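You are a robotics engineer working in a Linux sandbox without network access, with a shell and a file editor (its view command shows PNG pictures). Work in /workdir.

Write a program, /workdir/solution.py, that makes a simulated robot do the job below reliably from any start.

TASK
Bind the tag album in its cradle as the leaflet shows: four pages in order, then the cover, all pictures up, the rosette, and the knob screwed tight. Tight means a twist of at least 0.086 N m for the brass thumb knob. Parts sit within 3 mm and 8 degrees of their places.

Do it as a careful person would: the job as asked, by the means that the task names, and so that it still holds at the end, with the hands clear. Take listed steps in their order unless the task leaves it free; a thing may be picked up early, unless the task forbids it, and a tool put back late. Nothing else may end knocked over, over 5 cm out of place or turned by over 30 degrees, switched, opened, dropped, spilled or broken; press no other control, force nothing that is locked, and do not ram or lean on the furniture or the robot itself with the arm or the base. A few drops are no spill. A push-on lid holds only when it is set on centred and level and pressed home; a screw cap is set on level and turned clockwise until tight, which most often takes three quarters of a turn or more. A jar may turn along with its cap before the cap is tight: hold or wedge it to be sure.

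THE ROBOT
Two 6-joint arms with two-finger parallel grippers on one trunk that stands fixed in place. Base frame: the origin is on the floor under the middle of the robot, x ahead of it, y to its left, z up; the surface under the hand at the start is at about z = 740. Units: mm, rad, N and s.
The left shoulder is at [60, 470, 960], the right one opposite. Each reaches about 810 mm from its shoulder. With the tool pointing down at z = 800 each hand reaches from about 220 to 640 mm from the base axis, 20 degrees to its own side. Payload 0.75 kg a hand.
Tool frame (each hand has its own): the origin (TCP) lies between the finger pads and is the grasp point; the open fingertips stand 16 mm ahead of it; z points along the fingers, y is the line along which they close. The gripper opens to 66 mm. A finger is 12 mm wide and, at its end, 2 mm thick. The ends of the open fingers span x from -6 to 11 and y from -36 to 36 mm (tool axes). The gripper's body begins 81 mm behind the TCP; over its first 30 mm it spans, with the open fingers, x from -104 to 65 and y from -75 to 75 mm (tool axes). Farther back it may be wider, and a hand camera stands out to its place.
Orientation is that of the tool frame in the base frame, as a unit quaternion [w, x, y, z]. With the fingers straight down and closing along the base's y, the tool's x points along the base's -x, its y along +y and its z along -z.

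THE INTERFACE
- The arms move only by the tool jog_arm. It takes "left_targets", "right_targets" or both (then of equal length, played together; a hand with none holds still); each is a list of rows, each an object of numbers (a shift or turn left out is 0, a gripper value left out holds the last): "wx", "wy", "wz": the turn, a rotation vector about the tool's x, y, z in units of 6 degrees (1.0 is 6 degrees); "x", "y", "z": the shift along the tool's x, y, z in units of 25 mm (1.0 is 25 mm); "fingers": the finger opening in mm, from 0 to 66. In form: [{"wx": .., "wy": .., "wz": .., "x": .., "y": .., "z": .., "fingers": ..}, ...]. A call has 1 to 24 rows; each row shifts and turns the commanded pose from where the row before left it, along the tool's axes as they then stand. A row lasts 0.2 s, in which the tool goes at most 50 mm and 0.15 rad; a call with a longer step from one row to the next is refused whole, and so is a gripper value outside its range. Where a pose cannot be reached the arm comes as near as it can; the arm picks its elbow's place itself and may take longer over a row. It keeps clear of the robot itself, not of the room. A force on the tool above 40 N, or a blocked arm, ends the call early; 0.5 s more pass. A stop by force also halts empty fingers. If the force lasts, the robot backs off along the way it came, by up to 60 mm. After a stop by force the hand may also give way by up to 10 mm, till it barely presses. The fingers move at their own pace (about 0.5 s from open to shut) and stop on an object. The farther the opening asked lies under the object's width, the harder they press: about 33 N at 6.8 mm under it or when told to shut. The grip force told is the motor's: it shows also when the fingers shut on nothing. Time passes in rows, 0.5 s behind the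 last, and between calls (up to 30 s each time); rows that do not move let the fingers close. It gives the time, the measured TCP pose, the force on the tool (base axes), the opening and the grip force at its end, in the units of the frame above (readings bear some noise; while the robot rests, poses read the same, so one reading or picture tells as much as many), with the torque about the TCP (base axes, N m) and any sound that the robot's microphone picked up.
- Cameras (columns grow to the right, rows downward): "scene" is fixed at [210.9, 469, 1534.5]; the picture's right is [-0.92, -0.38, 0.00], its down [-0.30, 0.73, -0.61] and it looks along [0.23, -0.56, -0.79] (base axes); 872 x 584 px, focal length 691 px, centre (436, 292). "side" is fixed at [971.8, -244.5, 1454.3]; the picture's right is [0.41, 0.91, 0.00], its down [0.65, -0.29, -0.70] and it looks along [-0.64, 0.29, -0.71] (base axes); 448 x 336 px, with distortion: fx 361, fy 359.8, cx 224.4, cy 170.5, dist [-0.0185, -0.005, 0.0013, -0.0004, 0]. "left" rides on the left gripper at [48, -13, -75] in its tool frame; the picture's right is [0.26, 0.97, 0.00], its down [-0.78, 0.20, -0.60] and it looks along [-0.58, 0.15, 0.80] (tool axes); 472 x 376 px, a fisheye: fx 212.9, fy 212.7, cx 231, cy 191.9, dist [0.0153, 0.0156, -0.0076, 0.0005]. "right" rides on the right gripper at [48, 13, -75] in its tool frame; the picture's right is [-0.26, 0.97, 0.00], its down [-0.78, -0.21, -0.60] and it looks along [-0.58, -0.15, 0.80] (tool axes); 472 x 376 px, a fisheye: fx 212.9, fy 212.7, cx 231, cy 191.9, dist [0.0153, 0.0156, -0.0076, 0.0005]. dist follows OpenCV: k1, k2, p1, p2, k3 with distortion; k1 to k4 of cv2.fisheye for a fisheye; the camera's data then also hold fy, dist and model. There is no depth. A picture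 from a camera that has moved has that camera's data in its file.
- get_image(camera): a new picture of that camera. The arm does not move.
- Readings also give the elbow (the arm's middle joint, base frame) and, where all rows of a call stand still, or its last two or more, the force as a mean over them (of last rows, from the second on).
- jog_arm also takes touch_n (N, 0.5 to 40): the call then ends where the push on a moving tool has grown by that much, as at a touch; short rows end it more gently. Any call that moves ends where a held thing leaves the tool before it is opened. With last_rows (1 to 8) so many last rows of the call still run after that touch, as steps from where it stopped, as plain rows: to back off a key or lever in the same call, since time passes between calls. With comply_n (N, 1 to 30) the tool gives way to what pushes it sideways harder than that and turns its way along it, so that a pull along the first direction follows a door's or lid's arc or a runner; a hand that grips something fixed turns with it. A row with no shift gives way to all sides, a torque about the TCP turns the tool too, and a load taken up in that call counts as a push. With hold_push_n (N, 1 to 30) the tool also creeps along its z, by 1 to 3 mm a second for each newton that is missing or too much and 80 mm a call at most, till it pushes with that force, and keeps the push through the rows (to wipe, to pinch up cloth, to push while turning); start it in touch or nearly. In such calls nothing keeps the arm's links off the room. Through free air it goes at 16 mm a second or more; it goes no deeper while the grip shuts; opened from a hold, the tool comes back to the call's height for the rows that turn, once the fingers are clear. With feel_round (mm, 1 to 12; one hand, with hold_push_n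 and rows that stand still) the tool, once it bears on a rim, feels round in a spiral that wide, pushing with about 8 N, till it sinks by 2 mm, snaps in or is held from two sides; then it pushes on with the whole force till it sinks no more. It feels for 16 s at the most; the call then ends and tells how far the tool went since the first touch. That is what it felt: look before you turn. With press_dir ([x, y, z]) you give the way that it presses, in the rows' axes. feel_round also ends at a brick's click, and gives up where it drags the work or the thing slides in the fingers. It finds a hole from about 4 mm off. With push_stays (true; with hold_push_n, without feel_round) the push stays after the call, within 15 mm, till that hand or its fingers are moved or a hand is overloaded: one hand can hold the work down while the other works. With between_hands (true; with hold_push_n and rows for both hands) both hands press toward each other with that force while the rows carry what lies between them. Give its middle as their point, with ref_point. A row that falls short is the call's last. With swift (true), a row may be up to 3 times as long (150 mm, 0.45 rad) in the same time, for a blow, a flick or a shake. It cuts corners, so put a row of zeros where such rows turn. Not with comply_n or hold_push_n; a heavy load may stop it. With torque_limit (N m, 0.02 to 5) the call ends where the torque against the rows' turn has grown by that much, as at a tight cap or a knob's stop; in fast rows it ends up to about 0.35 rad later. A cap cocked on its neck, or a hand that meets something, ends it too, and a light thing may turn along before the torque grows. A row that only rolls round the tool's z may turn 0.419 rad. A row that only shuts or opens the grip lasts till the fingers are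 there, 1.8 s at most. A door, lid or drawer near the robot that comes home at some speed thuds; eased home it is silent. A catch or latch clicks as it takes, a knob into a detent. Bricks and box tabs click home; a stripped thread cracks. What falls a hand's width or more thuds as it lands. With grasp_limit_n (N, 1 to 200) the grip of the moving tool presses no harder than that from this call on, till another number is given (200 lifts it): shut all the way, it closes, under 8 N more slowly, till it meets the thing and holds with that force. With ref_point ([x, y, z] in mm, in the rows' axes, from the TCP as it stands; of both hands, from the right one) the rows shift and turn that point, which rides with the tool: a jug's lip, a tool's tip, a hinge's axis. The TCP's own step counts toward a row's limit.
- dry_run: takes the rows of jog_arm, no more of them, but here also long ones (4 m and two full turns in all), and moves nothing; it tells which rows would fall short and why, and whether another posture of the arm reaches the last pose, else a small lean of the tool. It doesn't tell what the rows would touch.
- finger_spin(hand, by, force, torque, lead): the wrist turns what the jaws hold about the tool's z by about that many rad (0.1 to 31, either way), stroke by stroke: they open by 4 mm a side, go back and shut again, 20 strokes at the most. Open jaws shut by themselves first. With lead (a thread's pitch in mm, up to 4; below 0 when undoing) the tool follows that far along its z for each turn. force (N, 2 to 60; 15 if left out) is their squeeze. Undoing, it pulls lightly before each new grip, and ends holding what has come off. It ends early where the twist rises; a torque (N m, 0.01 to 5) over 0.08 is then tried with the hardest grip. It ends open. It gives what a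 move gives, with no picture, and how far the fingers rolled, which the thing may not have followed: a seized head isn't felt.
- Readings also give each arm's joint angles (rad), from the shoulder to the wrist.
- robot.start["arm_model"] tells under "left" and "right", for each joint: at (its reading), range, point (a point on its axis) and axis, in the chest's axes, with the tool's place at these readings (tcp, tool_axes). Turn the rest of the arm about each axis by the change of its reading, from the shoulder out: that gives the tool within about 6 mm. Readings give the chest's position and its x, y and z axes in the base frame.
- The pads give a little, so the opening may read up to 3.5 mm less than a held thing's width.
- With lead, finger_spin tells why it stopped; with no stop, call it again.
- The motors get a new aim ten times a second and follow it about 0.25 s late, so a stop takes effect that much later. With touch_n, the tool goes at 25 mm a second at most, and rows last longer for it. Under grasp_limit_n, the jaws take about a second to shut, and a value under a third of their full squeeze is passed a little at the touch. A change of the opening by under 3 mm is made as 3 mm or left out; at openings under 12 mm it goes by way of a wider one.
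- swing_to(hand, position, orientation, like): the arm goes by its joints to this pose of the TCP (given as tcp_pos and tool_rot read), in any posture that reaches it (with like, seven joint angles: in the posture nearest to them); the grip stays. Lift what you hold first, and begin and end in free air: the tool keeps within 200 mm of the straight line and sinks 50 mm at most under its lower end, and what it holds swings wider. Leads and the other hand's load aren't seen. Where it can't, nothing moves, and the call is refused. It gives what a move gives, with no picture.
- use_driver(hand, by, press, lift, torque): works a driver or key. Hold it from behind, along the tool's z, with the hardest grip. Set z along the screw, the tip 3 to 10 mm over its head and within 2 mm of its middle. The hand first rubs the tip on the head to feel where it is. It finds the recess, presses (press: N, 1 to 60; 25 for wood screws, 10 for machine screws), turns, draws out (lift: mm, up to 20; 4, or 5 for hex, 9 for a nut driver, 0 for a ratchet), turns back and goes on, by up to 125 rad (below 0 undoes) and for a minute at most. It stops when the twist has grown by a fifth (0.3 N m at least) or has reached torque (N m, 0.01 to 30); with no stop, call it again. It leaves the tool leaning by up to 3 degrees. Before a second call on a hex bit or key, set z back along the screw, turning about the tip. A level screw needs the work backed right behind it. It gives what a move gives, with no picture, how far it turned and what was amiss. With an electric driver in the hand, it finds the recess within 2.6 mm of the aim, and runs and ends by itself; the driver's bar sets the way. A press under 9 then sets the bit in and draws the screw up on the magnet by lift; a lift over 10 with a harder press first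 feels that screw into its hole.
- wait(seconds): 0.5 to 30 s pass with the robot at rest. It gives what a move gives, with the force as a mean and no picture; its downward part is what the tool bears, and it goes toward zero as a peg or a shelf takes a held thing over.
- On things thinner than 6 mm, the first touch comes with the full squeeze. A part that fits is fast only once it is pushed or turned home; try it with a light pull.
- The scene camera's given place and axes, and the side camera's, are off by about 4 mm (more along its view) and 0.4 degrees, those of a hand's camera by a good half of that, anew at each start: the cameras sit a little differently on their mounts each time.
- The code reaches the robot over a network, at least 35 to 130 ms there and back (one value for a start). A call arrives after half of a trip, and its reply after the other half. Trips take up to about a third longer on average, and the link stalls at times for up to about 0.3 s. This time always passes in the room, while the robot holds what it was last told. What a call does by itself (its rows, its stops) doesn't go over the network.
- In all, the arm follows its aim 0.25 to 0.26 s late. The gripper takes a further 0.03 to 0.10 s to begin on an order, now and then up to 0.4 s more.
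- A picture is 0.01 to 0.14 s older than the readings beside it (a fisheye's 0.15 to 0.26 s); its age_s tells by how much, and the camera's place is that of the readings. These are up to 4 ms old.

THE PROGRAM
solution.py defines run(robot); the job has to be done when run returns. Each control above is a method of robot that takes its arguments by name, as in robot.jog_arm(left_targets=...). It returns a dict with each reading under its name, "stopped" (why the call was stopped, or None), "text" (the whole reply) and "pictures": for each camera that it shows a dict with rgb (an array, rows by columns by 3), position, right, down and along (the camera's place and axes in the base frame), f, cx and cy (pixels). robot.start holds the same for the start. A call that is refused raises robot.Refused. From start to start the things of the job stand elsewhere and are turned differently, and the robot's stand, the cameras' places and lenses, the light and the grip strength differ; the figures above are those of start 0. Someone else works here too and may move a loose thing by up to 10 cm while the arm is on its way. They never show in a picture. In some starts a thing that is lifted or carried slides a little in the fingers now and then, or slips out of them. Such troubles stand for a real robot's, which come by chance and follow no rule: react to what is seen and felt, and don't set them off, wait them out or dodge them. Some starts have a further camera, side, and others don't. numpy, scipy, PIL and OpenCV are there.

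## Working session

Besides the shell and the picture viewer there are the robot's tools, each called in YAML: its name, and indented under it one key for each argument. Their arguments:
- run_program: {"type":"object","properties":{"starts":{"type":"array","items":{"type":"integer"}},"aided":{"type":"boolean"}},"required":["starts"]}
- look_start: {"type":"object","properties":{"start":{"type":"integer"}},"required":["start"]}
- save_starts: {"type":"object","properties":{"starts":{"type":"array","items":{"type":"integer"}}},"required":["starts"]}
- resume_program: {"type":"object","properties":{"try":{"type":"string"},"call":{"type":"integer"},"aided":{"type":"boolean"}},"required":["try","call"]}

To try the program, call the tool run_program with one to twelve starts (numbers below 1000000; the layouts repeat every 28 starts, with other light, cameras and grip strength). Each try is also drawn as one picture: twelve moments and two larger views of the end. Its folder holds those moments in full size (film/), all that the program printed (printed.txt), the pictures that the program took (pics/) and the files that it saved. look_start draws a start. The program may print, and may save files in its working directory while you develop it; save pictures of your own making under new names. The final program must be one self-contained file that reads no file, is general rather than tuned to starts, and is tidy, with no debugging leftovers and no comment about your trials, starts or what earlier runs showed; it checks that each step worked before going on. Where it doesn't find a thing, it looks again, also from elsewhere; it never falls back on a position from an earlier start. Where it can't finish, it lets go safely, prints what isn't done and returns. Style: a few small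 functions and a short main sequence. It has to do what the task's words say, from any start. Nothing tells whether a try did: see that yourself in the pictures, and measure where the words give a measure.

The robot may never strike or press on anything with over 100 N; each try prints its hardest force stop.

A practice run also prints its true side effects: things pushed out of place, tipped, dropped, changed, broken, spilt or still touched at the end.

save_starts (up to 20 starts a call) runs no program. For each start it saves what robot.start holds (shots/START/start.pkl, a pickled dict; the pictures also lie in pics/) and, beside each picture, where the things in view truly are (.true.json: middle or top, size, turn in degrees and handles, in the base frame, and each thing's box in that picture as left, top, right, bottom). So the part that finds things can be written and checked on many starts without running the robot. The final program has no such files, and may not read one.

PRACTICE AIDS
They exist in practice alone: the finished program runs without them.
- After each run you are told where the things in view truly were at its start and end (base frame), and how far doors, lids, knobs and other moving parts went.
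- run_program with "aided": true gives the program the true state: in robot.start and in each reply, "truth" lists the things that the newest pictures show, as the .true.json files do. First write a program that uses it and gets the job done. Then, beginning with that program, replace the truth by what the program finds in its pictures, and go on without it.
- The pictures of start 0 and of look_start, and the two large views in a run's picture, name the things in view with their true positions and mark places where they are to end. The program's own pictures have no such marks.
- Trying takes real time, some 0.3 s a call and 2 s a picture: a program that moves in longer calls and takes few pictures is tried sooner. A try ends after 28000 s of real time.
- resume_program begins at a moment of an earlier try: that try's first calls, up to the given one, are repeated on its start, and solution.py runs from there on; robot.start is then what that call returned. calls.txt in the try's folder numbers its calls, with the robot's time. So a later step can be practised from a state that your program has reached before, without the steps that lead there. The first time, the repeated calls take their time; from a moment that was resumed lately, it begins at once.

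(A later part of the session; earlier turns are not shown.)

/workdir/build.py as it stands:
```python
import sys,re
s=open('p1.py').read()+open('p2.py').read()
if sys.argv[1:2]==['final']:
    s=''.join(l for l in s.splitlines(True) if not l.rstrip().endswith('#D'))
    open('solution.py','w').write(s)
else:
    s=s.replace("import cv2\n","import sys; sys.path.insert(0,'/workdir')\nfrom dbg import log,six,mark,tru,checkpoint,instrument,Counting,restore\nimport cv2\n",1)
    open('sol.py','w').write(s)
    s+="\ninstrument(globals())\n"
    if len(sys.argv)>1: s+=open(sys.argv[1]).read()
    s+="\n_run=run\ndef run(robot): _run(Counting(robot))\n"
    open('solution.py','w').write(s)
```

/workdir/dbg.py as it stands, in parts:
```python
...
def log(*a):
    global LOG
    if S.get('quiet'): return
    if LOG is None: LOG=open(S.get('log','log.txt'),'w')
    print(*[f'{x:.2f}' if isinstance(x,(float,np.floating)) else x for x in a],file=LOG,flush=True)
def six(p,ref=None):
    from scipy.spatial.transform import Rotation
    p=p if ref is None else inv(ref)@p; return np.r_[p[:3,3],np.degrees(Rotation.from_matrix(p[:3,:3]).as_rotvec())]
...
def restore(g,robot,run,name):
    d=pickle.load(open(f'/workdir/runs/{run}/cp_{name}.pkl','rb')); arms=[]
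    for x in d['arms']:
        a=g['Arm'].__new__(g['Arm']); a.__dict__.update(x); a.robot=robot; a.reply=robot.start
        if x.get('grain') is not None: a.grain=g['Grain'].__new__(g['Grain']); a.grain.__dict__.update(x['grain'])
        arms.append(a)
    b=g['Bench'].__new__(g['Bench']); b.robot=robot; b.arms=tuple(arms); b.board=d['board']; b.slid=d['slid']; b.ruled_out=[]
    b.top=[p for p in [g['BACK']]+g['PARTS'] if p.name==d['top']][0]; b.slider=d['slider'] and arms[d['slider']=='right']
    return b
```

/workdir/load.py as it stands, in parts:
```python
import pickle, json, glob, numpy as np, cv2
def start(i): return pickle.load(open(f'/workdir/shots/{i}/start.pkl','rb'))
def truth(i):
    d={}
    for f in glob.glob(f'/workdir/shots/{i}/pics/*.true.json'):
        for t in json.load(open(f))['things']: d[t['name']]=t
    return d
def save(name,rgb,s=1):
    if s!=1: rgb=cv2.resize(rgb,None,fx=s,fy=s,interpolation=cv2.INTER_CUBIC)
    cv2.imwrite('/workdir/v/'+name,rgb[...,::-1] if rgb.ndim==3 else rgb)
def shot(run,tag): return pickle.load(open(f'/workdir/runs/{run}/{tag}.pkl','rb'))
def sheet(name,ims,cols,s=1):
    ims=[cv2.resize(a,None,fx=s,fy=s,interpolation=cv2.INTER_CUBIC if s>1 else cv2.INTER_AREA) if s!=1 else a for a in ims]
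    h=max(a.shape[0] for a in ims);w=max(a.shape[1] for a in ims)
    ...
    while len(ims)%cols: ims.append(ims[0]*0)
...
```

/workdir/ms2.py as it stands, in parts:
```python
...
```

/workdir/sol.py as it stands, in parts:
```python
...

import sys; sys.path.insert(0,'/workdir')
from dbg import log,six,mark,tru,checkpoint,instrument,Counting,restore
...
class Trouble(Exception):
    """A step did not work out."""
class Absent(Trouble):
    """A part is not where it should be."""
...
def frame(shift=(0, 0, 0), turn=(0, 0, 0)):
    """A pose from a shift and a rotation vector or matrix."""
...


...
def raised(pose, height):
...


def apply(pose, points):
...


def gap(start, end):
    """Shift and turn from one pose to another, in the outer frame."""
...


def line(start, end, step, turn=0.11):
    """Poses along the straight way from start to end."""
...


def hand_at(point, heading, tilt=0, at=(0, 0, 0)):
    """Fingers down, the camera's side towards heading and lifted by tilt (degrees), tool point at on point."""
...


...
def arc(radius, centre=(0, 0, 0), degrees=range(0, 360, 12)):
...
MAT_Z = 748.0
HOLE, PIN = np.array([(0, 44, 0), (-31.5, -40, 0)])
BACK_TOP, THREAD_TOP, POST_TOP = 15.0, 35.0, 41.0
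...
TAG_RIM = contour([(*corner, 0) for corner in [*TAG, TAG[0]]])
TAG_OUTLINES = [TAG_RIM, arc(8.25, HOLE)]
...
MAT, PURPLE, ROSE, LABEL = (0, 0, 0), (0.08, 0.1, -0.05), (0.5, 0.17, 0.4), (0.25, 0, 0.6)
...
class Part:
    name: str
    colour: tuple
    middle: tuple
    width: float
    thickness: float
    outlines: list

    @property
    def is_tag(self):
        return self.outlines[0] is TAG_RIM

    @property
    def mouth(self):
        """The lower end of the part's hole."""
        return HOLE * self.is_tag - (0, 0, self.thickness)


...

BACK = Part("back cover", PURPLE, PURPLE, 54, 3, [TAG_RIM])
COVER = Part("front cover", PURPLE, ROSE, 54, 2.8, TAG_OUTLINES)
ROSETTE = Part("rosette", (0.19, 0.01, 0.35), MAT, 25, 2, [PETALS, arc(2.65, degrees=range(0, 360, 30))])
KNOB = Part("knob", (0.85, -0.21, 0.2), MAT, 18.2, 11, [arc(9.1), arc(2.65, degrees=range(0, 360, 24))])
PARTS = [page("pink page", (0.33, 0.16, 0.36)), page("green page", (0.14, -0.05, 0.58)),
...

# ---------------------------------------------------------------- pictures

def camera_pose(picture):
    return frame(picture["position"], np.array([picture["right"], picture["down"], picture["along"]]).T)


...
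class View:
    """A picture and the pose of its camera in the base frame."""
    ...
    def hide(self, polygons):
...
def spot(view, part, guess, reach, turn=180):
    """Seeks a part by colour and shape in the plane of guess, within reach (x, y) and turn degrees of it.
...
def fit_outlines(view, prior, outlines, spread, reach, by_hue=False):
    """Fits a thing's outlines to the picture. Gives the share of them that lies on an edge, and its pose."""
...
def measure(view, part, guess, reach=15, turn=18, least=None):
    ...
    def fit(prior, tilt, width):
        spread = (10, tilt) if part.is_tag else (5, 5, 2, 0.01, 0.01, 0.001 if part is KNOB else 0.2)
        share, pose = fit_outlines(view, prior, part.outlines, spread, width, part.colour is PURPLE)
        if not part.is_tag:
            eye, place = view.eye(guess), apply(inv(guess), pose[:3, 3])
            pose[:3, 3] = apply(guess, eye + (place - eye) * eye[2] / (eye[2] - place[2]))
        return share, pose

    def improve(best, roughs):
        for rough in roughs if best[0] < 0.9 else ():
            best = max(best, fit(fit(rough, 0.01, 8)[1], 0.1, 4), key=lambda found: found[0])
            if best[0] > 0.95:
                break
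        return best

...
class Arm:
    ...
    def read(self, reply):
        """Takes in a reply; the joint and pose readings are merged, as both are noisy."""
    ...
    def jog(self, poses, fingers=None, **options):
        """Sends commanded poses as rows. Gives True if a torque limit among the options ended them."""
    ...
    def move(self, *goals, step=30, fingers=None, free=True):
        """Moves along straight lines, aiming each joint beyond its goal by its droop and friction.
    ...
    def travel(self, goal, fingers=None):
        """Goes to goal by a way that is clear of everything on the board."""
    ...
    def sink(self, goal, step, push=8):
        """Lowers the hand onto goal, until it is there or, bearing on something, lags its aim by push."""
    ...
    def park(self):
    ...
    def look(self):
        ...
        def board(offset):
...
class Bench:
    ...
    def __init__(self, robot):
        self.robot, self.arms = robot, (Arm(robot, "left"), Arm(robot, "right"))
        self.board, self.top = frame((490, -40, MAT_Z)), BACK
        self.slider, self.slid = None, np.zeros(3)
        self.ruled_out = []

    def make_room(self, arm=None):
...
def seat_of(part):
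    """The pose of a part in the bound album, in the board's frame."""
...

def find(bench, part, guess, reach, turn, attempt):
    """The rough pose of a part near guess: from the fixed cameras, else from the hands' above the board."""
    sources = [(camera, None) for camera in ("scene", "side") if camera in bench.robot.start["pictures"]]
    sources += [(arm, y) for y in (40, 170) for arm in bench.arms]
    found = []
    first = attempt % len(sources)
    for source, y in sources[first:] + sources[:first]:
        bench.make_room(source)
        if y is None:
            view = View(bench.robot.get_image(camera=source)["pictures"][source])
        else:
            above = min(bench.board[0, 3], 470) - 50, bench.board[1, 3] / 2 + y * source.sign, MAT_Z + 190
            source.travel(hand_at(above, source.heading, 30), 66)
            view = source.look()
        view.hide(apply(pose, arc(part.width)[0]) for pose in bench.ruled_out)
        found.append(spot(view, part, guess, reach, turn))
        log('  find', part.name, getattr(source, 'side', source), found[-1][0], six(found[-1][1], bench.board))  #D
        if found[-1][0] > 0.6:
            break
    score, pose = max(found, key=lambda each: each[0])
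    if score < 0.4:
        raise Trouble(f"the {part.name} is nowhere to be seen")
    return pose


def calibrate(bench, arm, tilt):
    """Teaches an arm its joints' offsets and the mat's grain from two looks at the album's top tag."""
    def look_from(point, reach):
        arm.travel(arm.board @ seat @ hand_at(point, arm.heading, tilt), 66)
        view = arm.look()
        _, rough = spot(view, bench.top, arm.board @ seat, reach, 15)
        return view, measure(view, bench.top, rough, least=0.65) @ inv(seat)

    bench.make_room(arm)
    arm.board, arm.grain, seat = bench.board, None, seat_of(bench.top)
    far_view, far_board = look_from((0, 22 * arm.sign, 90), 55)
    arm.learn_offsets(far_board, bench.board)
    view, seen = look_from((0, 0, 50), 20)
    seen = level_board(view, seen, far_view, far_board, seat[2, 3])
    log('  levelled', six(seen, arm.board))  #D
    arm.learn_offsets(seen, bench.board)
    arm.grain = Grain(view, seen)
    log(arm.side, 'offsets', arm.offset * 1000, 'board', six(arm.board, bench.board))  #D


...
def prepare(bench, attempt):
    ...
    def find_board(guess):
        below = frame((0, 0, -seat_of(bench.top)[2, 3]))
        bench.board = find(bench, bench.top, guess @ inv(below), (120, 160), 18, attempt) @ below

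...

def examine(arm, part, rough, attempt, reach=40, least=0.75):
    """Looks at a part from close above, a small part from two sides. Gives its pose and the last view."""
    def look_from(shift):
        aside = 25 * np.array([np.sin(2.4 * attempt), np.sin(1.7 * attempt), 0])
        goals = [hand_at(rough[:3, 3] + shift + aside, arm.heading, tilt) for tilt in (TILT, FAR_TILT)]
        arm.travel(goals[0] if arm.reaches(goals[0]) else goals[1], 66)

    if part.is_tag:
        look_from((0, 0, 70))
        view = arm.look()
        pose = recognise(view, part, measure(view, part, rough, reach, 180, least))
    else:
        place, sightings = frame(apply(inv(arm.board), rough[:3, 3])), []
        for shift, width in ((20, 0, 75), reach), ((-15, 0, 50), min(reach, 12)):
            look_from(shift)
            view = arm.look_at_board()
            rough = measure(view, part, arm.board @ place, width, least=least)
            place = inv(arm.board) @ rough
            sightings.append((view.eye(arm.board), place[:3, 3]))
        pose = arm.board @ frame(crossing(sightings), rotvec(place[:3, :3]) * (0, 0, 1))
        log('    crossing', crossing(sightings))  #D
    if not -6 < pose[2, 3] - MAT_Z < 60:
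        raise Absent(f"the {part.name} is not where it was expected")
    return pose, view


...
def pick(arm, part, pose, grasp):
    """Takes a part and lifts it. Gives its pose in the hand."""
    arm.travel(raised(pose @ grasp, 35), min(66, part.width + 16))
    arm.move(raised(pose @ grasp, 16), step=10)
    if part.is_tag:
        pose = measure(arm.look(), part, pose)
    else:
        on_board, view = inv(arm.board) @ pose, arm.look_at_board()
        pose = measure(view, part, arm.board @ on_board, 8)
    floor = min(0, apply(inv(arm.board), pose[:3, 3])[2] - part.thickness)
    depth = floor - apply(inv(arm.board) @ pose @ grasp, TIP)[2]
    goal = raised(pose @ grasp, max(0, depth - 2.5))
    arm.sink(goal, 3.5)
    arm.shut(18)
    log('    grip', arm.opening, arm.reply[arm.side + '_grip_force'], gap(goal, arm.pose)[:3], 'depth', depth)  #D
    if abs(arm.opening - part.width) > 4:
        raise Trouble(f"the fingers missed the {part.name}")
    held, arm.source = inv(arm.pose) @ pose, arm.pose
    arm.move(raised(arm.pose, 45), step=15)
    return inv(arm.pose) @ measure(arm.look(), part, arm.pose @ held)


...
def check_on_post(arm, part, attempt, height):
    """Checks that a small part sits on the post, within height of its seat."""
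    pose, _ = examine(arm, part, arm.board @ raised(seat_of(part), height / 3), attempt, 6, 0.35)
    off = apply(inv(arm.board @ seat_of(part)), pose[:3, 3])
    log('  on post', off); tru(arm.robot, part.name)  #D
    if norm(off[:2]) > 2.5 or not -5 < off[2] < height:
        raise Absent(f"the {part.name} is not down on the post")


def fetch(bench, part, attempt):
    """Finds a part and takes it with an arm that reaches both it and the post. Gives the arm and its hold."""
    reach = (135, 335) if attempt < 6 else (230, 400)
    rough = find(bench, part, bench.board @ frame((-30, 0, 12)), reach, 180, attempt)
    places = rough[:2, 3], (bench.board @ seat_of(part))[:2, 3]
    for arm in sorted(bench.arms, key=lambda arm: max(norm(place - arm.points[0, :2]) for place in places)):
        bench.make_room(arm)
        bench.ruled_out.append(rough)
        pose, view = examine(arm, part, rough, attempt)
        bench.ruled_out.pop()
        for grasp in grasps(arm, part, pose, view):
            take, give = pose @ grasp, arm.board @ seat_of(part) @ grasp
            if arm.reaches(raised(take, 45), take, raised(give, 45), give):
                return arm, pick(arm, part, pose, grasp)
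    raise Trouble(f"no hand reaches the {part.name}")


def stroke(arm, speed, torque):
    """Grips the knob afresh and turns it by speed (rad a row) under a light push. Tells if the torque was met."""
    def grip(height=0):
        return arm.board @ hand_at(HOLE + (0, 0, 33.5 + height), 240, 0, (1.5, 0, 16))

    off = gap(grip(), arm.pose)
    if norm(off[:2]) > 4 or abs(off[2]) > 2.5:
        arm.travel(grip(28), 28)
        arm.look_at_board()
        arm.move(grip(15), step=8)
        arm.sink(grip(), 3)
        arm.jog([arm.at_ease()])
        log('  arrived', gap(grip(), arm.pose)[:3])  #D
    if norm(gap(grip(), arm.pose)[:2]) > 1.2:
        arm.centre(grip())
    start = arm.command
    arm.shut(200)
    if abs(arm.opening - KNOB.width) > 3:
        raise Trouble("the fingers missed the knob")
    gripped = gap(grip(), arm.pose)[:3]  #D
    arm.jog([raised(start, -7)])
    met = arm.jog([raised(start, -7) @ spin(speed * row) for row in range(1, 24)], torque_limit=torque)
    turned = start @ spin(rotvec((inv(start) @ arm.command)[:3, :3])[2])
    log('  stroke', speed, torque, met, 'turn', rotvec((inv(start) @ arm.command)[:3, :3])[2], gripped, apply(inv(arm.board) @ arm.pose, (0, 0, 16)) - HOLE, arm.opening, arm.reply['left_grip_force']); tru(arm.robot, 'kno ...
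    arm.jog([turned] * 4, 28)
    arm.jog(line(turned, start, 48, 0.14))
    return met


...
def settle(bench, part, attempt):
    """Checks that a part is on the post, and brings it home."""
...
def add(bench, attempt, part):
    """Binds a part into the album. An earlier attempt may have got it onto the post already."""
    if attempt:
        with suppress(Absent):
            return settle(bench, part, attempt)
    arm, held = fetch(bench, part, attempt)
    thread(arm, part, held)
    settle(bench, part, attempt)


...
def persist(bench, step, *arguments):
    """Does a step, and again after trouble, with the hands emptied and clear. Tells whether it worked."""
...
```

```bash
cd /workdir && cp p1.py p1_026.py && cp p2.py p2_026.py && python3 - <<'E'
def rep(s,a,b):
    assert s.count(a)==1,(s.count(a),a); return s.replace(a,b)
s=open('p1.py').read()
s=rep(s,"""    outlines: list

""","""    outlines: list
    by_hue: tuple = (False,)

""")
s=rep(s,'54, 3, [TAG_RIM])','54, 3, [TAG_RIM], (True,))')
s=rep(s,'54, 2.8, TAG_OUTLINES)','54, 2.8, TAG_OUTLINES, (True,))')
s=rep(s,'arc(2.65, degrees=range(0, 360, 24))])','arc(2.65, degrees=range(0, 360, 24))],\n            (False, True))')
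s=rep(s,"""        share, pose = fit_outlines(view, prior, part.outlines, spread, width, part.colour is PURPLE)
""","""        share, pose = best_of(fit_outlines(view, prior, part.outlines, spread, width, way) for way in part.by_hue)
""")
s=rep(s,"""best = max(best, fit(fit(rough, 0.01, 8)[1], 0.1, 4), key=lambda found: found[0])""","""best = best_of([best, fit(fit(rough, 0.01, 8)[1], 0.1, 4)])""")
s=rep(s,'''def camera_pose(picture):''','''def best_of(scored):
    return max(scored, key=lambda each: each[0])


def camera_pose(picture):''')
open('p1.py','w').write(s)
s=open('p2.py').read()
s=rep(s,'''        self.ruled_out = []
''','''        self.ruled_out, self.handled = [], None
''')
a=s.index('def find('); b=s.index('def calibrate(')
s=s[:a]+'''def survey(bench, first):
    """Views of the whole board, one by one: from the fixed cameras, and from the hands' above it."""
    sources = [(camera, None) for camera in ("scene", "side") if camera in bench.robot.start["pictures"]]
    sources += [(arm, y) for y in (40, 170) for arm in bench.arms]
    first %= len(sources)
    for source, y in sources[first:] + sources[:first]:
        bench.make_room(source)
        log('  survey', getattr(source, 'side', source))  #D
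        if y is None:
            yield View(bench.robot.get_image(camera=source)["pictures"][source])
        else:
            above = min(bench.board[0, 3], 470) - 50, bench.board[1, 3] / 2 + y * source.sign, MAT_Z + 190
            source.travel(hand_at(above, source.heading, 30), 66)
            yield source.look()


def find(bench, part, guess, reach, turn, attempt):
    """The rough pose of a part near guess. The album's top tag lies level, so its rim is fitted as well."""
    found = []
    for view in survey(bench, attempt):
        view.hide(apply(pose, arc(part.width)[0]) for pose in bench.ruled_out)
        score, pose = spot(view, part, guess, reach, turn)
        if part is bench.top:
            share, pose = fit_outlines(view, pose, [TAG_RIM], (8, 8, 0.1, 0.001, 0.001, 0.2), 6, True)
            score = (score + share) / 2
        found.append((score, pose))
        log('  find', part.name, score, six(pose, bench.board))  #D
        if score > 0.6:
            break
    score, pose = best_of(found)
    if score < 0.4:
        raise Trouble(f"the {part.name} is nowhere to be seen")
    return pose


'''+s[b:]
s=rep(s,"(120, 160), 18, attempt) @ below","(120, 160), 18, attempt // 3) @ below")
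s=rep(s,"reach=40, least=0.75)","reach=40, least=0.7)")
s=rep(s,"attempt, 6, 0.35)","attempt, 6, 0.4 if part is KNOB else 0.7)")
s=rep(s,"    arm.sink(goal, 3.5)\n","    arm.sink(goal, 3.5, 12)\n")
s=rep(s,"""        bench.ruled_out.pop()
""","""        bench.ruled_out.pop()
        if part is KNOB and norm(gap(arm.board @ seat_of(part), pose)[:3]) < 7:
            raise Trouble("the knob is on its thread already")
""")
s=rep(s,'''        raise Trouble("the fingers missed the knob")''','''        raise Absent("the fingers find no knob on the post")''')
s=rep(s,"""    if attempt:
        with suppress(Absent):
            return settle(bench, part, attempt)
    arm, held = fetch(bench, part, attempt)
""","""    if part is bench.handled:
        with suppress(Absent):
            return settle(bench, part, attempt)
    arm, held = fetch(bench, part, attempt)
    bench.handled = part
""")
open('p2.py','w').write(s)
s=open('dbg.py').read()
s=s.replace("b.ruled_out=[]","b.ruled_out=[]; b.handled=None")
open('dbg.py','w').write(s)
E
python3 build.py; python3 t31.py | head -6
python3 - <<'E'
import sys; sys.path.insert(0,'/workdir')
import dbg; dbg.S['quiet']=1
from sol import *
from load import *
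ims=[]
for i in range(20):
    st=start(i); t=truth(i); L=[v for k,v in t.items() if 'leaflet' in k]
    if not L: continue
    best=None
    for cam in ('scene','side','left','right'):
        if cam not in st['pictures']: continue
        f=f'/workdir/shots/{i}/pics/000_{cam}.true.json'
        for th in json.load(open(f))['things']:
            if 'leaflet' in th['name']:
                b=th['box']; a=(b[2]-b[0])*(b[3]-b[1])
                if best is None or a>best[0]: best=(a,cam,b)
    _,cam,b=best; b=[max(0,int(x)) for x in b]
    im=st['pictures'][cam]['rgb'][b[1]:b[3],b[0]:b[2]]
    im=cv2.resize(im,(300,260),interpolation=cv2.INTER_CUBIC).copy(); cv2.putText(im,f'{i} {cam}',(3,15),0,.5,(255,0,0)); ims.append(im)
sheet('a.png',ims,5)
E
```

```text
rosette free 62 [0.38 0.4  0.4  0.4  0.4  0.41 0.41 0.41 0.44 0.44 0.47 0.47 0.49 0.99] [1. 1. 1. 1. 1. 1. 1. 1.]
rosette post 56 [0.32 0.32 0.34 0.35 0.38 0.38 0.41 0.43 0.44 0.5  0.93 0.94 0.94 0.94] [0.96 0.96 0.96 0.97 0.97 0.99 1.   1.  ]
rosette falsepost 29 [0.38 0.38 0.38 0.4  0.4  0.41 0.41 0.41 0.41 0.41 0.43 0.43 0.43 0.43] [0.47 0.49 0.49 0.49 0.49 0.49 0.51 0.51]
knob free 48 [0.44 0.56 0.84 0.89 0.91 0.96 0.98 0.98 0.98 1.   1.   1.   1.   1.  ] [1. 1. 1. 1. 1. 1. 1. 1.]
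knob post 88 [0.4  0.4  0.51 0.58 0.58 0.6  0.6  0.62 0.62 0.62 0.62 0.62 0.64 0.67] [0.91 0.91 0.91 0.91 0.91 0.91 0.96 1.  ]
knob falsepost 85 [0.29 0.31 0.31 0.31 0.33 0.33 0.33 0.33 0.33 0.33 0.33 0.33 0.36 0.36] [0.44 0.44 0.44 0.44 0.44 0.44 0.47 0.51]
```

View /workdir/v/a.png

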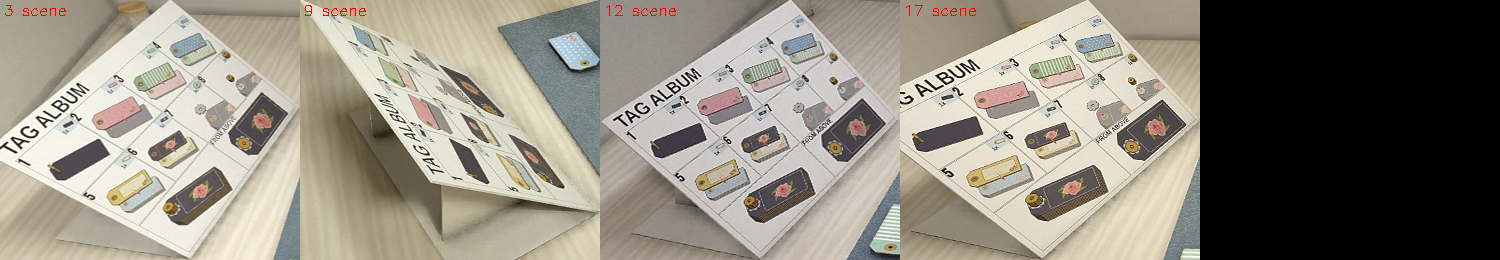

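```bash
cd /workdir && for f in runs/*/log.txt; do awk -v f=$f '/^=====/{st=$2} /left the tool/&&/STOP/{print f, (st==""?"pink":st), $0}' $f; done | cut -c1-150; ls runs | awk -F_ '{print $1}' | uniq -c | tr '\n' ' '; grep -h "checkpoint" runs/026_start10/log.txt runs/026_start9/log.txt runs/026_start35/log.txt | grep "rosette\|knob"; cat x_tq.py | head -20
```

```text
runs/020_start17/log.txt green !! STOP stopped in row 5 (left hand): the held thing left the tool; the commanded pose is now the measured one
runs/020_start5/log.txt blue !! STOP stopped in row 5 (right hand): the held thing left the tool; the commanded pose is now the measured one
runs/021_start17/log.txt pink !! STOP stopped in row 11 (right hand): the held thing left the tool; the commanded pose is now the measured one
runs/021_start17/log.txt pink !! STOP stopped in row 5 (right hand): the held thing left the tool; the commanded pose is now the measured one
runs/021_start2/log.txt yellow !! STOP stopped in row 7 (left hand): the held thing left the tool; the commanded pose is now the measured one
runs/023_start9/log.txt green !! STOP stopped in row 2 (left hand): the held thing left the tool; the commanded pose is now the measured one
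runs/026_start33/log.txt green !! STOP stopped in row 10 (left hand): the held thing left the tool; the commanded pose is now the measured one
      1 002       2 003       4 004       2 005       1 006       2 007       2 008       2 009       2 010       1 011       1 012       1 013       1 014       1 015       1 016       2 017       3 018       5 019       4 020       6 021       1 022      12 023       1 024       1 025      12 026 checkpoint rosette call 287
checkpoint knob call 338
checkpoint rosette call 367
checkpoint knob call 423
checkpoint rosette call 303
checkpoint knob call 358
RUN='023_start19'
def run(robot):
    bench = restore(globals(), robot, RUN, 'screw'); arm = bench.arms[0]
    def grip(height=0):
        return arm.board @ hand_at(HOLE + (0, 0, 33.5 + height), 240, 0, (1.5, 0, 16))
    def yaw():
        r=robot.get_image(camera='scene'); r2=[t for t in r['truth'] if 'knob' in t['name']]
        return int(r2[0]['yaw']) if r2 else None
    for _ in range(12): stroke(arm, 0.13, 0.04)
    for k in range(11):
        off = gap(grip(), arm.pose)
        if norm(off[:2]) > 4 or abs(off[2]) > 2.5:
            arm.travel(grip(28), 28); arm.look_at_board(); arm.move(grip(15), step=8); arm.sink(grip(), 3); arm.jog([arm.at_ease()])
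        if norm(gap(grip(), arm.pose)[:2]) > 1.2: arm.centre(grip())
        start = arm.command
        if k: arm.shut(200); arm.jog([raised(start, -7)])
        base = arm.command; out=[]
        d = 0.05 if k<7 else 0.03
        for i in range(1, 13):
            arm.jog([base @ spin(d * (i - 0.5)), base @ spin(d * i)])
```

```bash
cd /workdir && cat > x_drop.py <<'E'
RUN='026_start10'
DROPS={'rosette':[0.3,0.6,0.85],'knob':[0.3,0.55,0.8]}
_thread=thread
def thread(arm,part,held):
    if DROPS.get(part.name):
        f=DROPS[part.name].pop(0)
        goal=arm.board@frame(HOLE+(0,0,POST_TOP+26))@frame(-part.mouth)@inv(held)
        start=raised(arm.pose,max(0,MAT_Z+72-arm.pose[2,3])); way=line(start,goal,4); k=int(f*len(way))
        arm.move(start,way[max(0,k-4)])
        arm.move(way[min(k+4,len(way)-1)],step=14,fingers=part.width+6); arm.source=None
        arm.jog([arm.command]*5,0)
        log('DROPPED',part.name,f); arm.park(); tru(arm.robot,part.name)
        raise Trouble('dropped on purpose')
    _thread(arm,part,held)
def run(robot):
    bench=restore(globals(),robot,RUN,'rosette')
    for part in (ROSETTE,KNOB):
        log('RESULT',part.name,persist(bench,add,part))
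    bench.make_room()
E
python3 build.py x_drop.py
```

```text
(no output)
```

resume_program:
  try: "026_start10"
  call: 287
  aided: true

```text
start 10: the program ran to its end; ended at 1721 s after 895 calls; force stops 0; side effects: none; picture: runs/027_start10/film.png
truly, at the start (base frame, mm): pink tag page middle [339.0, -155.0, 759.0], turned -90.0 degrees; green tag page middle [514.0, 225.0, 759.0], turned -90.0 degrees; blue tag page middle [474.0, -155.0, 759.0], turned -90.0 degrees; yellow tag page middle [314.0, 225.0, 759.0], turned -90.0 degrees; album front cover middle [414.0, 225.0, 759.0], turned -90.0 degrees; rosette washer middle [344.0, -25.0, 759.0], turned -90.0 degrees; brass thumb knob middle [331.0, 20.0, 753.0], turned 150.0 degrees; album back cover middle [444.0, 35.0, 774.0], turned -90.0 degrees; album project board middle [414.0, 35.0, 762.0], turned -90.0 degrees
truly, at the end (base frame, mm): pink tag page middle [444.0, 37.0, 764.0], turned -91.0 degrees; green tag page middle [444.0, 37.0, 767.0], turned -91.0 degrees; blue tag page middle [444.0, 37.0, 769.0], turned -91.0 degrees; yellow tag page middle [444.0, 37.0, 771.0], turned -91.0 degrees; album front cover middle [444.0, 37.0, 774.0], turned -91.0 degrees; rosette washer middle [409.0, 32.0, 749.0], turned -101.0 degrees; brass thumb knob middle [445.0, 81.0, 781.0], turned -50.0 degrees; album back cover middle [445.0, 37.0, 774.0], turned -90.0 degrees; album project board middle [414.0, 37.0, 762.0], turned -90.0 degrees
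Trouble: dropped on purpose
Trouble: stopped in row 4 (left hand): the held thing left the tool; the commanded pose is now the measured one
Trouble: the fingers missed the rosette
Trouble: stopped in row 5 (left hand): the held thing left the tool; the commanded pose is now the measured one
Trouble: the fingers missed the rosette
Trouble: dropped on purpose
Trouble: the rosette is not where it was expected
Trouble: the mat's grain is not in view
Trouble: the rosette is not where it was expected
Trouble: the rosette is not where it was expected
Trouble: the rosette is not where it was expected
Trouble: the rosette is not where it was expected
Trouble: dropped on purpose
Trouble: dropped on purpose
Trouble: dropped on purpose
Trouble: the knob is not where it was expected
Trouble: the fingers missed the knob
Trouble: the fingers missed the knob
Trouble: the knob does not withstand the twist
Trouble: the knob does not withstand the twist
Trouble: the knob does not withstand the twist
Trouble: the knob does not withstand the twist
Trouble: the knob does not withstand the twist
Trouble: the knob does not withstand the twist
```

```bash
cd /workdir && grep -v "^    move\|^    grain\|survey" runs/027_start10/log.txt | sed -e 's/  */ /g' -e 's/\[ /[/g' -e 's/ \]/]/g' -e 's/\.0\b//g' | sed -n '1,/RESULT/p' | cut -c1-190
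```

```text
 find rosette 0.81 [-90. -46. 12. 0. 0. 0.]
 measure rosette v1 first 0.34 best 1.00 [-8.9 -14.4 -0. -0. 0.1 -0.1]
 measure rosette v2 first 1.00 best 1.00 [-0.2 -0. 0. 0. -0. -0.3]
 crossing [-99.8 -59.7 11.7]
 crowding [((20, 0), np.float64(0.33)), ((20, -45), 0.35), ((20, -90), 0.4), ((20, -135), 0.45), ((5, 0), np.float64(0.48))]
 measure rosette v3 first 1.00 best 1.00 [-0. 0. 0. 0. 0. 0.2]
 sink | [0.5 -0.3 13.8] [-0.9 1.4 7.] [-1.7 2.8 2.4] [1.7 -1.4 0.8] lag 0.77
 grip 24.50 15.70 [1.3 -1.3 0.] depth -4.50
 measure rosette v4 first 1.00 best 1.00 [1.3 -0.4 0. 0. 0. 0.1]
DROPPED rosette 0.30
 T ('e washer', [364, -4, 749], -90, 0)
TROUBLE dropped on purpose
 measure rosette v5 first 0.29 best 0.34 [-6. 7.9 0. -0. -0. 6.4]
 find rosette 0.89 [-77. -37. 12. 0. 0. 0.]
 measure rosette v7 first 1.00 best 1.00 [0.9 -2.1 0. 0. -0.1 0.1]
 measure rosette v8 first 1.00 best 1.00 [-1.7 -0.1 -0. 0. -0.1 0.]
 crossing [-80.3 -38.5 2.]
 crowding [((20, 0), 0.3), ((20, -45), 0.35), ((20, -90), 0.4), ((5, 0), 0.45), ((35, 0), 0.45)]
 measure rosette v9 first 1.00 best 1.00 [0. -0. 0. 0. 0. 0.]
 sink | [0.1 -1. 10.5] [0.4 -2. 8.] [-0.8 0.6 3.] [-0.4 0.5 1.] lag 0.99
!! STOP stopped in row 4 (left hand): the held thing left the tool; the commanded pose is now the measured one
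TROUBLE stopped in row 4 (left hand): the held thing left the tool; the commanded pose is now the measured one
 measure rosette v10 first 0.31 best 0.38 [0.8 5.5 0. 0.1 -0. 21.9]
 find rosette 0.85 [-68. -39. 12. 0. 0. 0.]
 measure rosette v12 first 0.24 best 1.00 [-4.1 -4.7 0. -0.1 -0. 0.7]
 measure rosette v13 first 0.81 best 0.86 [-2.2 -0.6 0. -0.1 0. -0.7]
 crossing [-73.8 -41.9 3.5]
 crowding [((20, -90), 0.4), ((20, -45), np.float64(0.43)), ((5, -90), 0.55), ((35, -90), 0.55), ((5, -45), np.float64(0.58))]
 measure rosette v14 first 1.00 best 1.00 [-0.3 0.1 0. 0. -0. 0.9]
 sink | [-0.7 0.4 10.7] [0.1 0.1 7.7] [-0.1 -1.1 7.] [-0.2 -1.4 6.7] [-0.1 -2.6 4.8] [-0.5 -2.9 4.] [-0.6 -3. 3.7] lag 14.00
 grip 0.00 9.20 [-0.6 -3.1 2.6] depth 3.68
TROUBLE the fingers missed the rosette
 measure rosette v15 first 0.38 best 0.38 [-2.1 1.6 -0. 0. 0. 0.]
 find rosette 0.84 [-65. -40. 12. 0. 0. 0.]
 measure rosette v17 first 0.32 best 1.00 [0.7 -10.3 0. -0.1 -0.2 0.2]
 measure rosette v18 first 0.81 best 0.82 [-1.6 -1. 0. -0.2 -0.1 -0.]
 crossing [-68.4 -47.2 2.8]
 crowding [((20, -45), 0.35), ((20, -90), 0.4), ((20, 0), np.float64(0.49)), ((5, -45), 0.5), ((35, -45), 0.5)]
 measure rosette v19 first 1.00 best 1.00 [-0.3 -0. 0. 0. 0. -0.2]
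 sink | [-0.2 -0.5 11.6] [0.3 0.1 8.2] [0.5 0.1 5.5] [0.4 -0.7 4.2] [0.9 -1.5 3.3] [0.3 -1.6 2.9] [-0.1 -2.2 2.2] [-0.4 -2.1 1.8] lag 12.58
 grip 24.20 16.70 [1.1 -4.3 1.4] depth 4.32
!! STOP stopped in row 5 (left hand): the held thing left the tool; the commanded pose is now the measured one
TROUBLE stopped in row 5 (left hand): the held thing left the tool; the commanded pose is now the measured one
 measure rosette v20 first 0.19 best 0.35 [-4. 7.5 0. -0. -0. -15.6]
 find rosette 0.82 [-65. -44. 12. 0. 0. 0.]
 measure rosette v22 first 0.99 best 0.99 [-4.1 -0.6 0. -0. -0. -9.6]
 measure rosette v23 first 1.00 best 1.00 [-2.1 -0.5 0. -0. 0. -0.5]
 crossing [-69.8 -47.1 1.7]
 crowding [((20, 0), 0.3), ((20, -45), 0.35), ((20, -90), 0.4), ((5, 0), 0.45), ((35, 0), 0.45)]
 measure rosette v24 first 1.00 best 1.00 [-0. -0. 0. 0. 0. 0.]
 sink | [0.2 -2.3 12.9] [0.1 -2.4 12.9] [-0.4 -2.2 11.3] [-0.9 -2. 10.] [0.1 1.8 1.2] [0.6 1.4 1.2] [0.8 1.3 1.1] [1. 0.8 1.1] [1.1 0.8 1.1] [1.5 -0.1 1.3] [1.8 -0.4 1.4] [2. -0.8 1.3] [1.6 
 grip 18.50 15.80 [3. -2.2 2.5] depth 5.17
TROUBLE the fingers missed the rosette
 measure rosette v25 first 0.41 best 0.41 [-1.1 3.9 0. -0. -0. 0.3]
 find rosette 0.73 [-64. -25. 12. 0. 0. 0.]
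 measure rosette v26 first 0.43 best 1.00 [-3.1 -24.2 0. 0.1 -0.1 2.5]
 measure rosette v27 first 1.00 best 1.00 [-2.2 -1.1 0. 0. 0. 0.2]
 crossing [-69.3 -52.4 2.]
 crowding [((20, -45), 0.35), ((20, -90), 0.4), ((20, 0), np.float64(0.42)), ((5, -45), 0.5), ((35, -45), 0.5)]
 measure rosette v28 first 1.00 best 1.00 [-0.1 -0. 0. 0. 0. 0.2]
 sink | [0.8 0. 9.6] [-0.4 0.4 4.6] [-0.5 0.4 2.2] [-0. -0.5 1.4] [0.5 -1.1 1.1] [0.5 -1. 1.] lag 4.53
 grip 22.20 16.80 [1.1 -3. 1.4] depth 5.17
 measure rosette v29 first 1.00 best 1.00 [2. -2.2 0. 0. -0. 22.1]
DROPPED rosette 0.60
 T ('e washer', [408, 33, 749], -101, 180)
TROUBLE dropped on purpose
 measure rosette v30 first 0.32 best 0.44 [6.7 6.3 -0. 0. 0. -2.9]
 find rosette 0.78 [-35. -1. 12. 0. 0. 0.]
 measure rosette v32 first 0.54 best 0.60 [4. -3.8 0. -0.1 -0. -11.8]
TROUBLE the rosette is not where it was expected
 measure rosette v33 first 0.35 best 0.40 [1. 4.6 0. 0. -0. 17.7]
 find rosette 0.48 [-95. -52. 12. 0. 0. 0.]
 find rosette 0.51 [-97. -54. 12. 0. 0. 0.]
 find rosette 0.51 [-94. -54. 12. 0. 0. 0.]
 find rosette 0.54 [131. -193. 12. 0. 0. 0.]
 find rosette 0.53 [-97. -57. 12. 0. 0. 0.]
TROUBLE the mat's grain is not in view
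 find front cover 0.54 [4.6 6.8 27.8 0. 0. 0.7]
 find front cover 0.67 [1.9 3.2 27.8 -0. 0. 0.5]
 measure front cover v41 first 0.96 best 0.96 [-0.2 0.1 -0.8 -0.4 0.8 -0.1]
 measure front cover v42 first 0.93 best 0.93 [1. -0.1 0.1 0.4 -0.3 -3.]
 levelled [-0.6 0.2 0.4 0.4 -0.9 -0.]
left offsets [4.9 5.2 -5. -0.3 -10.3 -8.8] board [-0.6 0.3 0. 0. 0. 0.]
 measure front cover v43 first 0.99 best 0.99 [-0.7 0.2 -0.6 -0.5 0.6 -0.]
 measure front cover v44 first 0.96 best 0.96 [-0.2 -0.4 -0.1 0.7 -0.6 0.1]
 levelled [0.1 -0.1 -0.4 0.5 -0.7 0.1]
right offsets [-16.3 -0.3 -3.9 58. -15.6 27.8] board [2.6 2.5 0. -0. -0. 0.1]
 measure rosette v45 first 0.28 best 0.44 [-1.4 10.3 -0. -0. -0. -45.7]
 find rosette 0.54 [-98. -56. 12. -0. 0. 0.]
 find rosette 0.52 [-98. -56. 12. -0. 0. 0.]
 find rosette 0.43 [-94. -45. 12. -0. 0. 0.]
 find rosette 0.54 [-98. -59. 12. -0. 0. 0.]
 find rosette 0.49 [-99. -55. 12. -0. 0. 0.]
 measure rosette v50 first 0.38 best 0.40 [2.9 0. -0. -0. -0. 0.4]
TROUBLE the rosette is not where it was expected
 measure rosette v51 first 0.24 best 0.31 [-4. 0.3 0. 0. 0. 15.5]
 find rosette 0.64 [-33. -6. 12. -0. 0. 0.]
 measure rosette v53 first 0.59 best 0.59 [0.1 0.1 0. -0. -0. -12.1]
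TROUBLE the rosette is not where it was expected
 measure rosette v54 first 0.41 best 0.46 [-1.9 3.1 0. -0. 0. 4.1]
 find rosette 0.47 [124. -184. 12. -0. 0. 0.]
 find rosette 0.52 [-100. -58. 12. -0. 0. 0.]
 find rosette 0.49 [-98. -55. 12. -0. 0. 0.]
 find rosette 0.51 [-99. -56. 12. -0. 0. 0.]
 find rosette 0.51 [-97. -55. 12. -0. 0. 0.]
 measure rosette v59 first 0.31 best 0.43 [-1.1 4.4 0. 0. 0. -15.]
TROUBLE the rosette is not where it was expected
 measure rosette v60 first 0.29 best 0.46 [-2.9 5.3 0. 0. 0.1 22.1]
 find rosette 0.40 [-137. 155. 12. -0. 0. 0.]
 find rosette 0.39 [-182. -134. 12. -0. 0. 0.]
 find rosette 0.46 [-135. 156. 12. -0. 0. 0.]
 find rosette 0.39 [-183. -264. 12. -0. 0. 0.]
 find rosette 0.50 [128. -194. 12. -0. 0. 0.]
 measure rosette v65 first 0.22 best 0.34 [-0.8 3.8 0. 0. -0. -22.6]
TROUBLE the rosette is not where it was expected
RESULT rosette False
```

```bash
cd /workdir && grep -v "^    move\|^    grain\|survey\|        T ('e washer.*back" runs/027_start10/log.txt | sed -e 's/  */ /g' -e 's/\[ /[/g' -e 's/ \]/]/g' -e 's/\.0\b//g' | sed -n '/RESULT rosette/,$p' | grep -v "stroke 0.13 0.04 False" | cut -c1-190 | head -90;  python3 ms2.py 0.55 3 027_start10:9 027_start10:14 027_start10:28 027_start10:29 027_start10:32 027_start10:53
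```

```text
RESULT rosette False
 find knob 0.64 [-106. 1. 12. -0. 0. 0.]
 measure knob v66 first 0.44 best 1.00 [-7.4 -16.4 -0. 0. 0. -0.]
 measure knob v67 first 0.98 best 0.98 [-0.2 -0. 0. 0. 0. -0.]
 crossing [-113.6 -14.6 10.5]
 crowding [((20, 0), 0.3), ((20, -30), 0.33), ((20, 30), 0.33), ((20, -60), 0.37), ((20, -90), 0.4)]
 measure knob v68 first 1.00 best 1.00 [0. -0.1 0. -0. -0. 0.]
 sink | [-1.1 1. 10.7] [-0.1 1.3 6.5] [-0.1 1.3 3.3] [0.6 -1.9 2.1] [1.2 -0.3 -0.1] lag 2.38
 grip 18.00 15.00 [0.8 -0.1 -1.2] depth -2.33
 measure knob v69 first 1.00 best 1.00 [0.7 0.1 0. -0. -0. 0.]
DROPPED knob 0.30
 T ('thumb kno', [353, 37, 753], 152, 0)
TROUBLE dropped on purpose
 measure knob v70 first 0.27 best 0.36 [1.4 -4.7 0. 0. -0. 0.]
 find knob 0.85 [-91. 0. 12. -0. 0. 0.]
 measure knob v72 first 1.00 best 1.00 [-0. -1.6 0. 0. -0. 0.]
 measure knob v73 first 1.00 best 1.00 [-0.2 0.1 0. 0. -0. 0.]
 crossing [-91.3 -1. 10.3]
 crowding [((20, 0), 0.3), ((20, -30), 0.33), ((20, 30), 0.33), ((20, -60), 0.37), ((5, 0), 0.45)]
 measure knob v74 first 1.00 best 1.00 [0.1 0.1 0. -0. -0. 0.]
 sink | [0.5 -1.2 13.2] [1.7 -2.2 11.4] [0.9 -1. 8.7] [-0.2 0.6 4.7] [-1.1 1.6 -0.1] lag 0.71
 grip 18.00 17.20 [0.2 0.3 0.2] depth -2.33
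 measure knob v75 first 1.00 best 1.00 [-0. 0.1 0. -0. -0. 0.]
DROPPED knob 0.55
 T ('thumb kno', [390, 54, 753], 152, 0)
TROUBLE dropped on purpose
 measure knob v76 first 0.38 best 0.38 [1.2 -0.1 0. 0. -0. 0.]
 find knob 0.61 [-51. 17. 12. -0. 0. 0.]
 measure knob v78 first 1.00 best 1.00 [-2.6 -0.7 0. -0. -0. 0.]
 measure knob v79 first 0.89 best 0.89 [-0.1 -0. 0. 0. 0. -0.]
 crossing [-53.4 16.2 11.3]
 crowding [((20, -90), np.float64(0.57)), ((5, -90), np.float64(0.72)), ((35, -90), np.float64(0.72)), ((20, -120), np.float64(0.95)), ((20, -60), np.float64(1.04))]
 measure knob v80 first 0.87 best 0.87 [-0.1 -0.1 0. -0. 0. -0.]
 sink | [0.5 -0.2 13.8] [-0.8 1.3 8.8] [-0.8 0.4 5.4] [-1.3 1.8 0.3] lag 0
 grip 17.80 15.70 [-1. 1.3 0.2] depth -3.42
 measure knob v81 first 0.87 best 0.87 [0. 1.4 0. 0. -0. -0.]
DROPPED knob 0.80
 T ('thumb kno', [419, 73, 781], 151, 0)
TROUBLE dropped on purpose
 measure knob v82 first 0.33 best 0.42 [5.2 5.7 0. -0. 0. -0.]
 measure knob v83 first 0.36 best 0.42 [-3.4 -0.1 0. -0. 0. 0.]
 crossing [-2. 57.1 19.2]
 on post [-2. 13.1 -21.6]
 T ('thumb kno', [419, 73, 781], 151, 0)
 find knob 0.61 [-24. 23. 12. -0. 0. 0.]
 measure knob v85 first 0.44 best 0.47 [-6.3 2.9 0. -0. -0. -0.]
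TROUBLE the knob is not where it was expected
 measure knob v86 first 0.27 best 0.33 [3.8 -1.8 0. 0. -0. 0.]
 find knob 0.59 [-21. 62. 12. -0. 0. 0.]
 find knob 0.39 [82. 232. 12. -0. 0. 0.]
 find knob 0.44 [2. 46. 12. -0. 0. 0.]
 find knob 0.54 [-22. 53. 12. -0. 0. 0.]
 find knob 0.44 [3. 37. 12. -0. 0. 0.]
 measure knob v91 first 0.36 best 0.71 [20. -19.8 0. -0. 0. -0.]
 measure knob v92 first 0.80 best 0.80 [1.5 2.4 -0. 0. -0. 0.]
 crossing [-0.1 43.8 27.1]
 crowding [((20, -90), np.float64(1.69)), ((20, -30), np.float64(1.75)), ((20, -60), np.float64(1.8)), ((5, -90), np.float64(1.84)), ((35, -90), np.float64(1.84))]
 measure knob v93 first 0.44 best 0.47 [0.2 -0.4 0. -0. -0. 0.]
 sink | [1.1 -1.5 15.2] [1.3 -1.3 11.9] [0.2 0.3 7.9] [0.4 0.3 7.6] [0.5 0.2 7.6] [1.4 -0.6 7.4] [3.6 -2.8 7.6] lag 13.67
 grip 3.50 17.50 [0.4 -1.7 7.4] depth -18.43
TROUBLE the fingers missed the knob
 measure knob v94 first 0.33 best 0.33 [0.7 1.4 0. 0. -0. -0.]
 find knob 0.38 [67. 171. 12. -0. 0. 0.]
 find knob 0.43 [2. 46. 12. -0. 0. 0.]
 find knob 0.57 [-22. 53. 12. -0. 0. 0.]
 find knob 0.42 [3. 37. 12. -0. 0. 0.]
 find knob 0.50 [-22. 62. 12. -0. 0. 0.]
 measure knob v99 first 0.36 best 0.78 [22.1 -10.1 0. -0. -0. -0.]
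 measure knob v100 first 0.83 best 0.83 [1.5 0.7 0. -0. -0. 0.]
 crossing [-0. 44. 26.4]
 crowding [((20, -90), np.float64(1.75)), ((20, -30), np.float64(1.81)), ((20, 0), np.float64(1.88)), ((20, -60), np.float64(1.89)), ((5, -90), np.float64(1.9))]
 measure knob v101 first 0.42 best 0.44 [-0.2 0.9 0. 0. -0. 0.]
 sink | [1.1 -1.1 13.9] [-0.1 0. 9.1] [-0.1 0.2 8.6] [0. 0.1 8.2] [0.6 -0.4 8.3] [0.7 -0.5 8.2] lag 13.12
 grip 3.50 17.70 [1. -2.1 8.6] depth -17.70
TROUBLE the fingers missed the knob
 measure knob v102 first 0.36 best 0.36 [2.8 -1.9 0. -0. -0. 0.]
 find knob 0.49 [1. 46. 12. -0. 0. 0.]
 find knob 0.67 [-44. 38. 12. -0. 0. 0.]
 measure knob v105 first 0.93 best 0.93 [-3. -2.9 0. -0. -0. 0.]
 measure knob v106 first 0.98 best 0.98 [-0.2 -0. 0. -0. -0. 0.]
 crossing [-47.5 36.4 10.8]
 crowding [((20, -90), np.float64(0.42)), ((20, -120), 0.43), ((5, -90), np.float64(0.57)), ((35, -90), np.float64(0.57)), ((5, -120), 0.58)]
 measure knob v107 first 0.84 best 0.84 [-0.1 -0.2 0. 0. -0. 0.]
 sink | [-0.5 0.1 13.1] [-0.8 2.4 7.9] [-0.4 2. 3.] [-0.9 -0.2 -0.1] lag 0
 grip 18.00 16.70 [-0.4 -1.4 -0.6] depth -3.15
 measure knob v108 first 0.83 best 0.83 [-0.5 -1.2 0. 0. -0. 0.]
 measure knob v109 first 0.87 best 0.87 [-0.5 0.1 0. -0. -0. -0.]
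 mouth [-2. 0.2 68.] [-0. 0. -0.3]
 sink | [0.2 -0.4 8.] [0.4 -0.1 7.3] [0.3 0.1 4.] [1.4 -0.9 2.7] [-0.7 0.9 -2.8] lag 0
 measure knob v110 first 0.90 best 0.90 [0.1 -0. -0. 0. -0. 0.]
```

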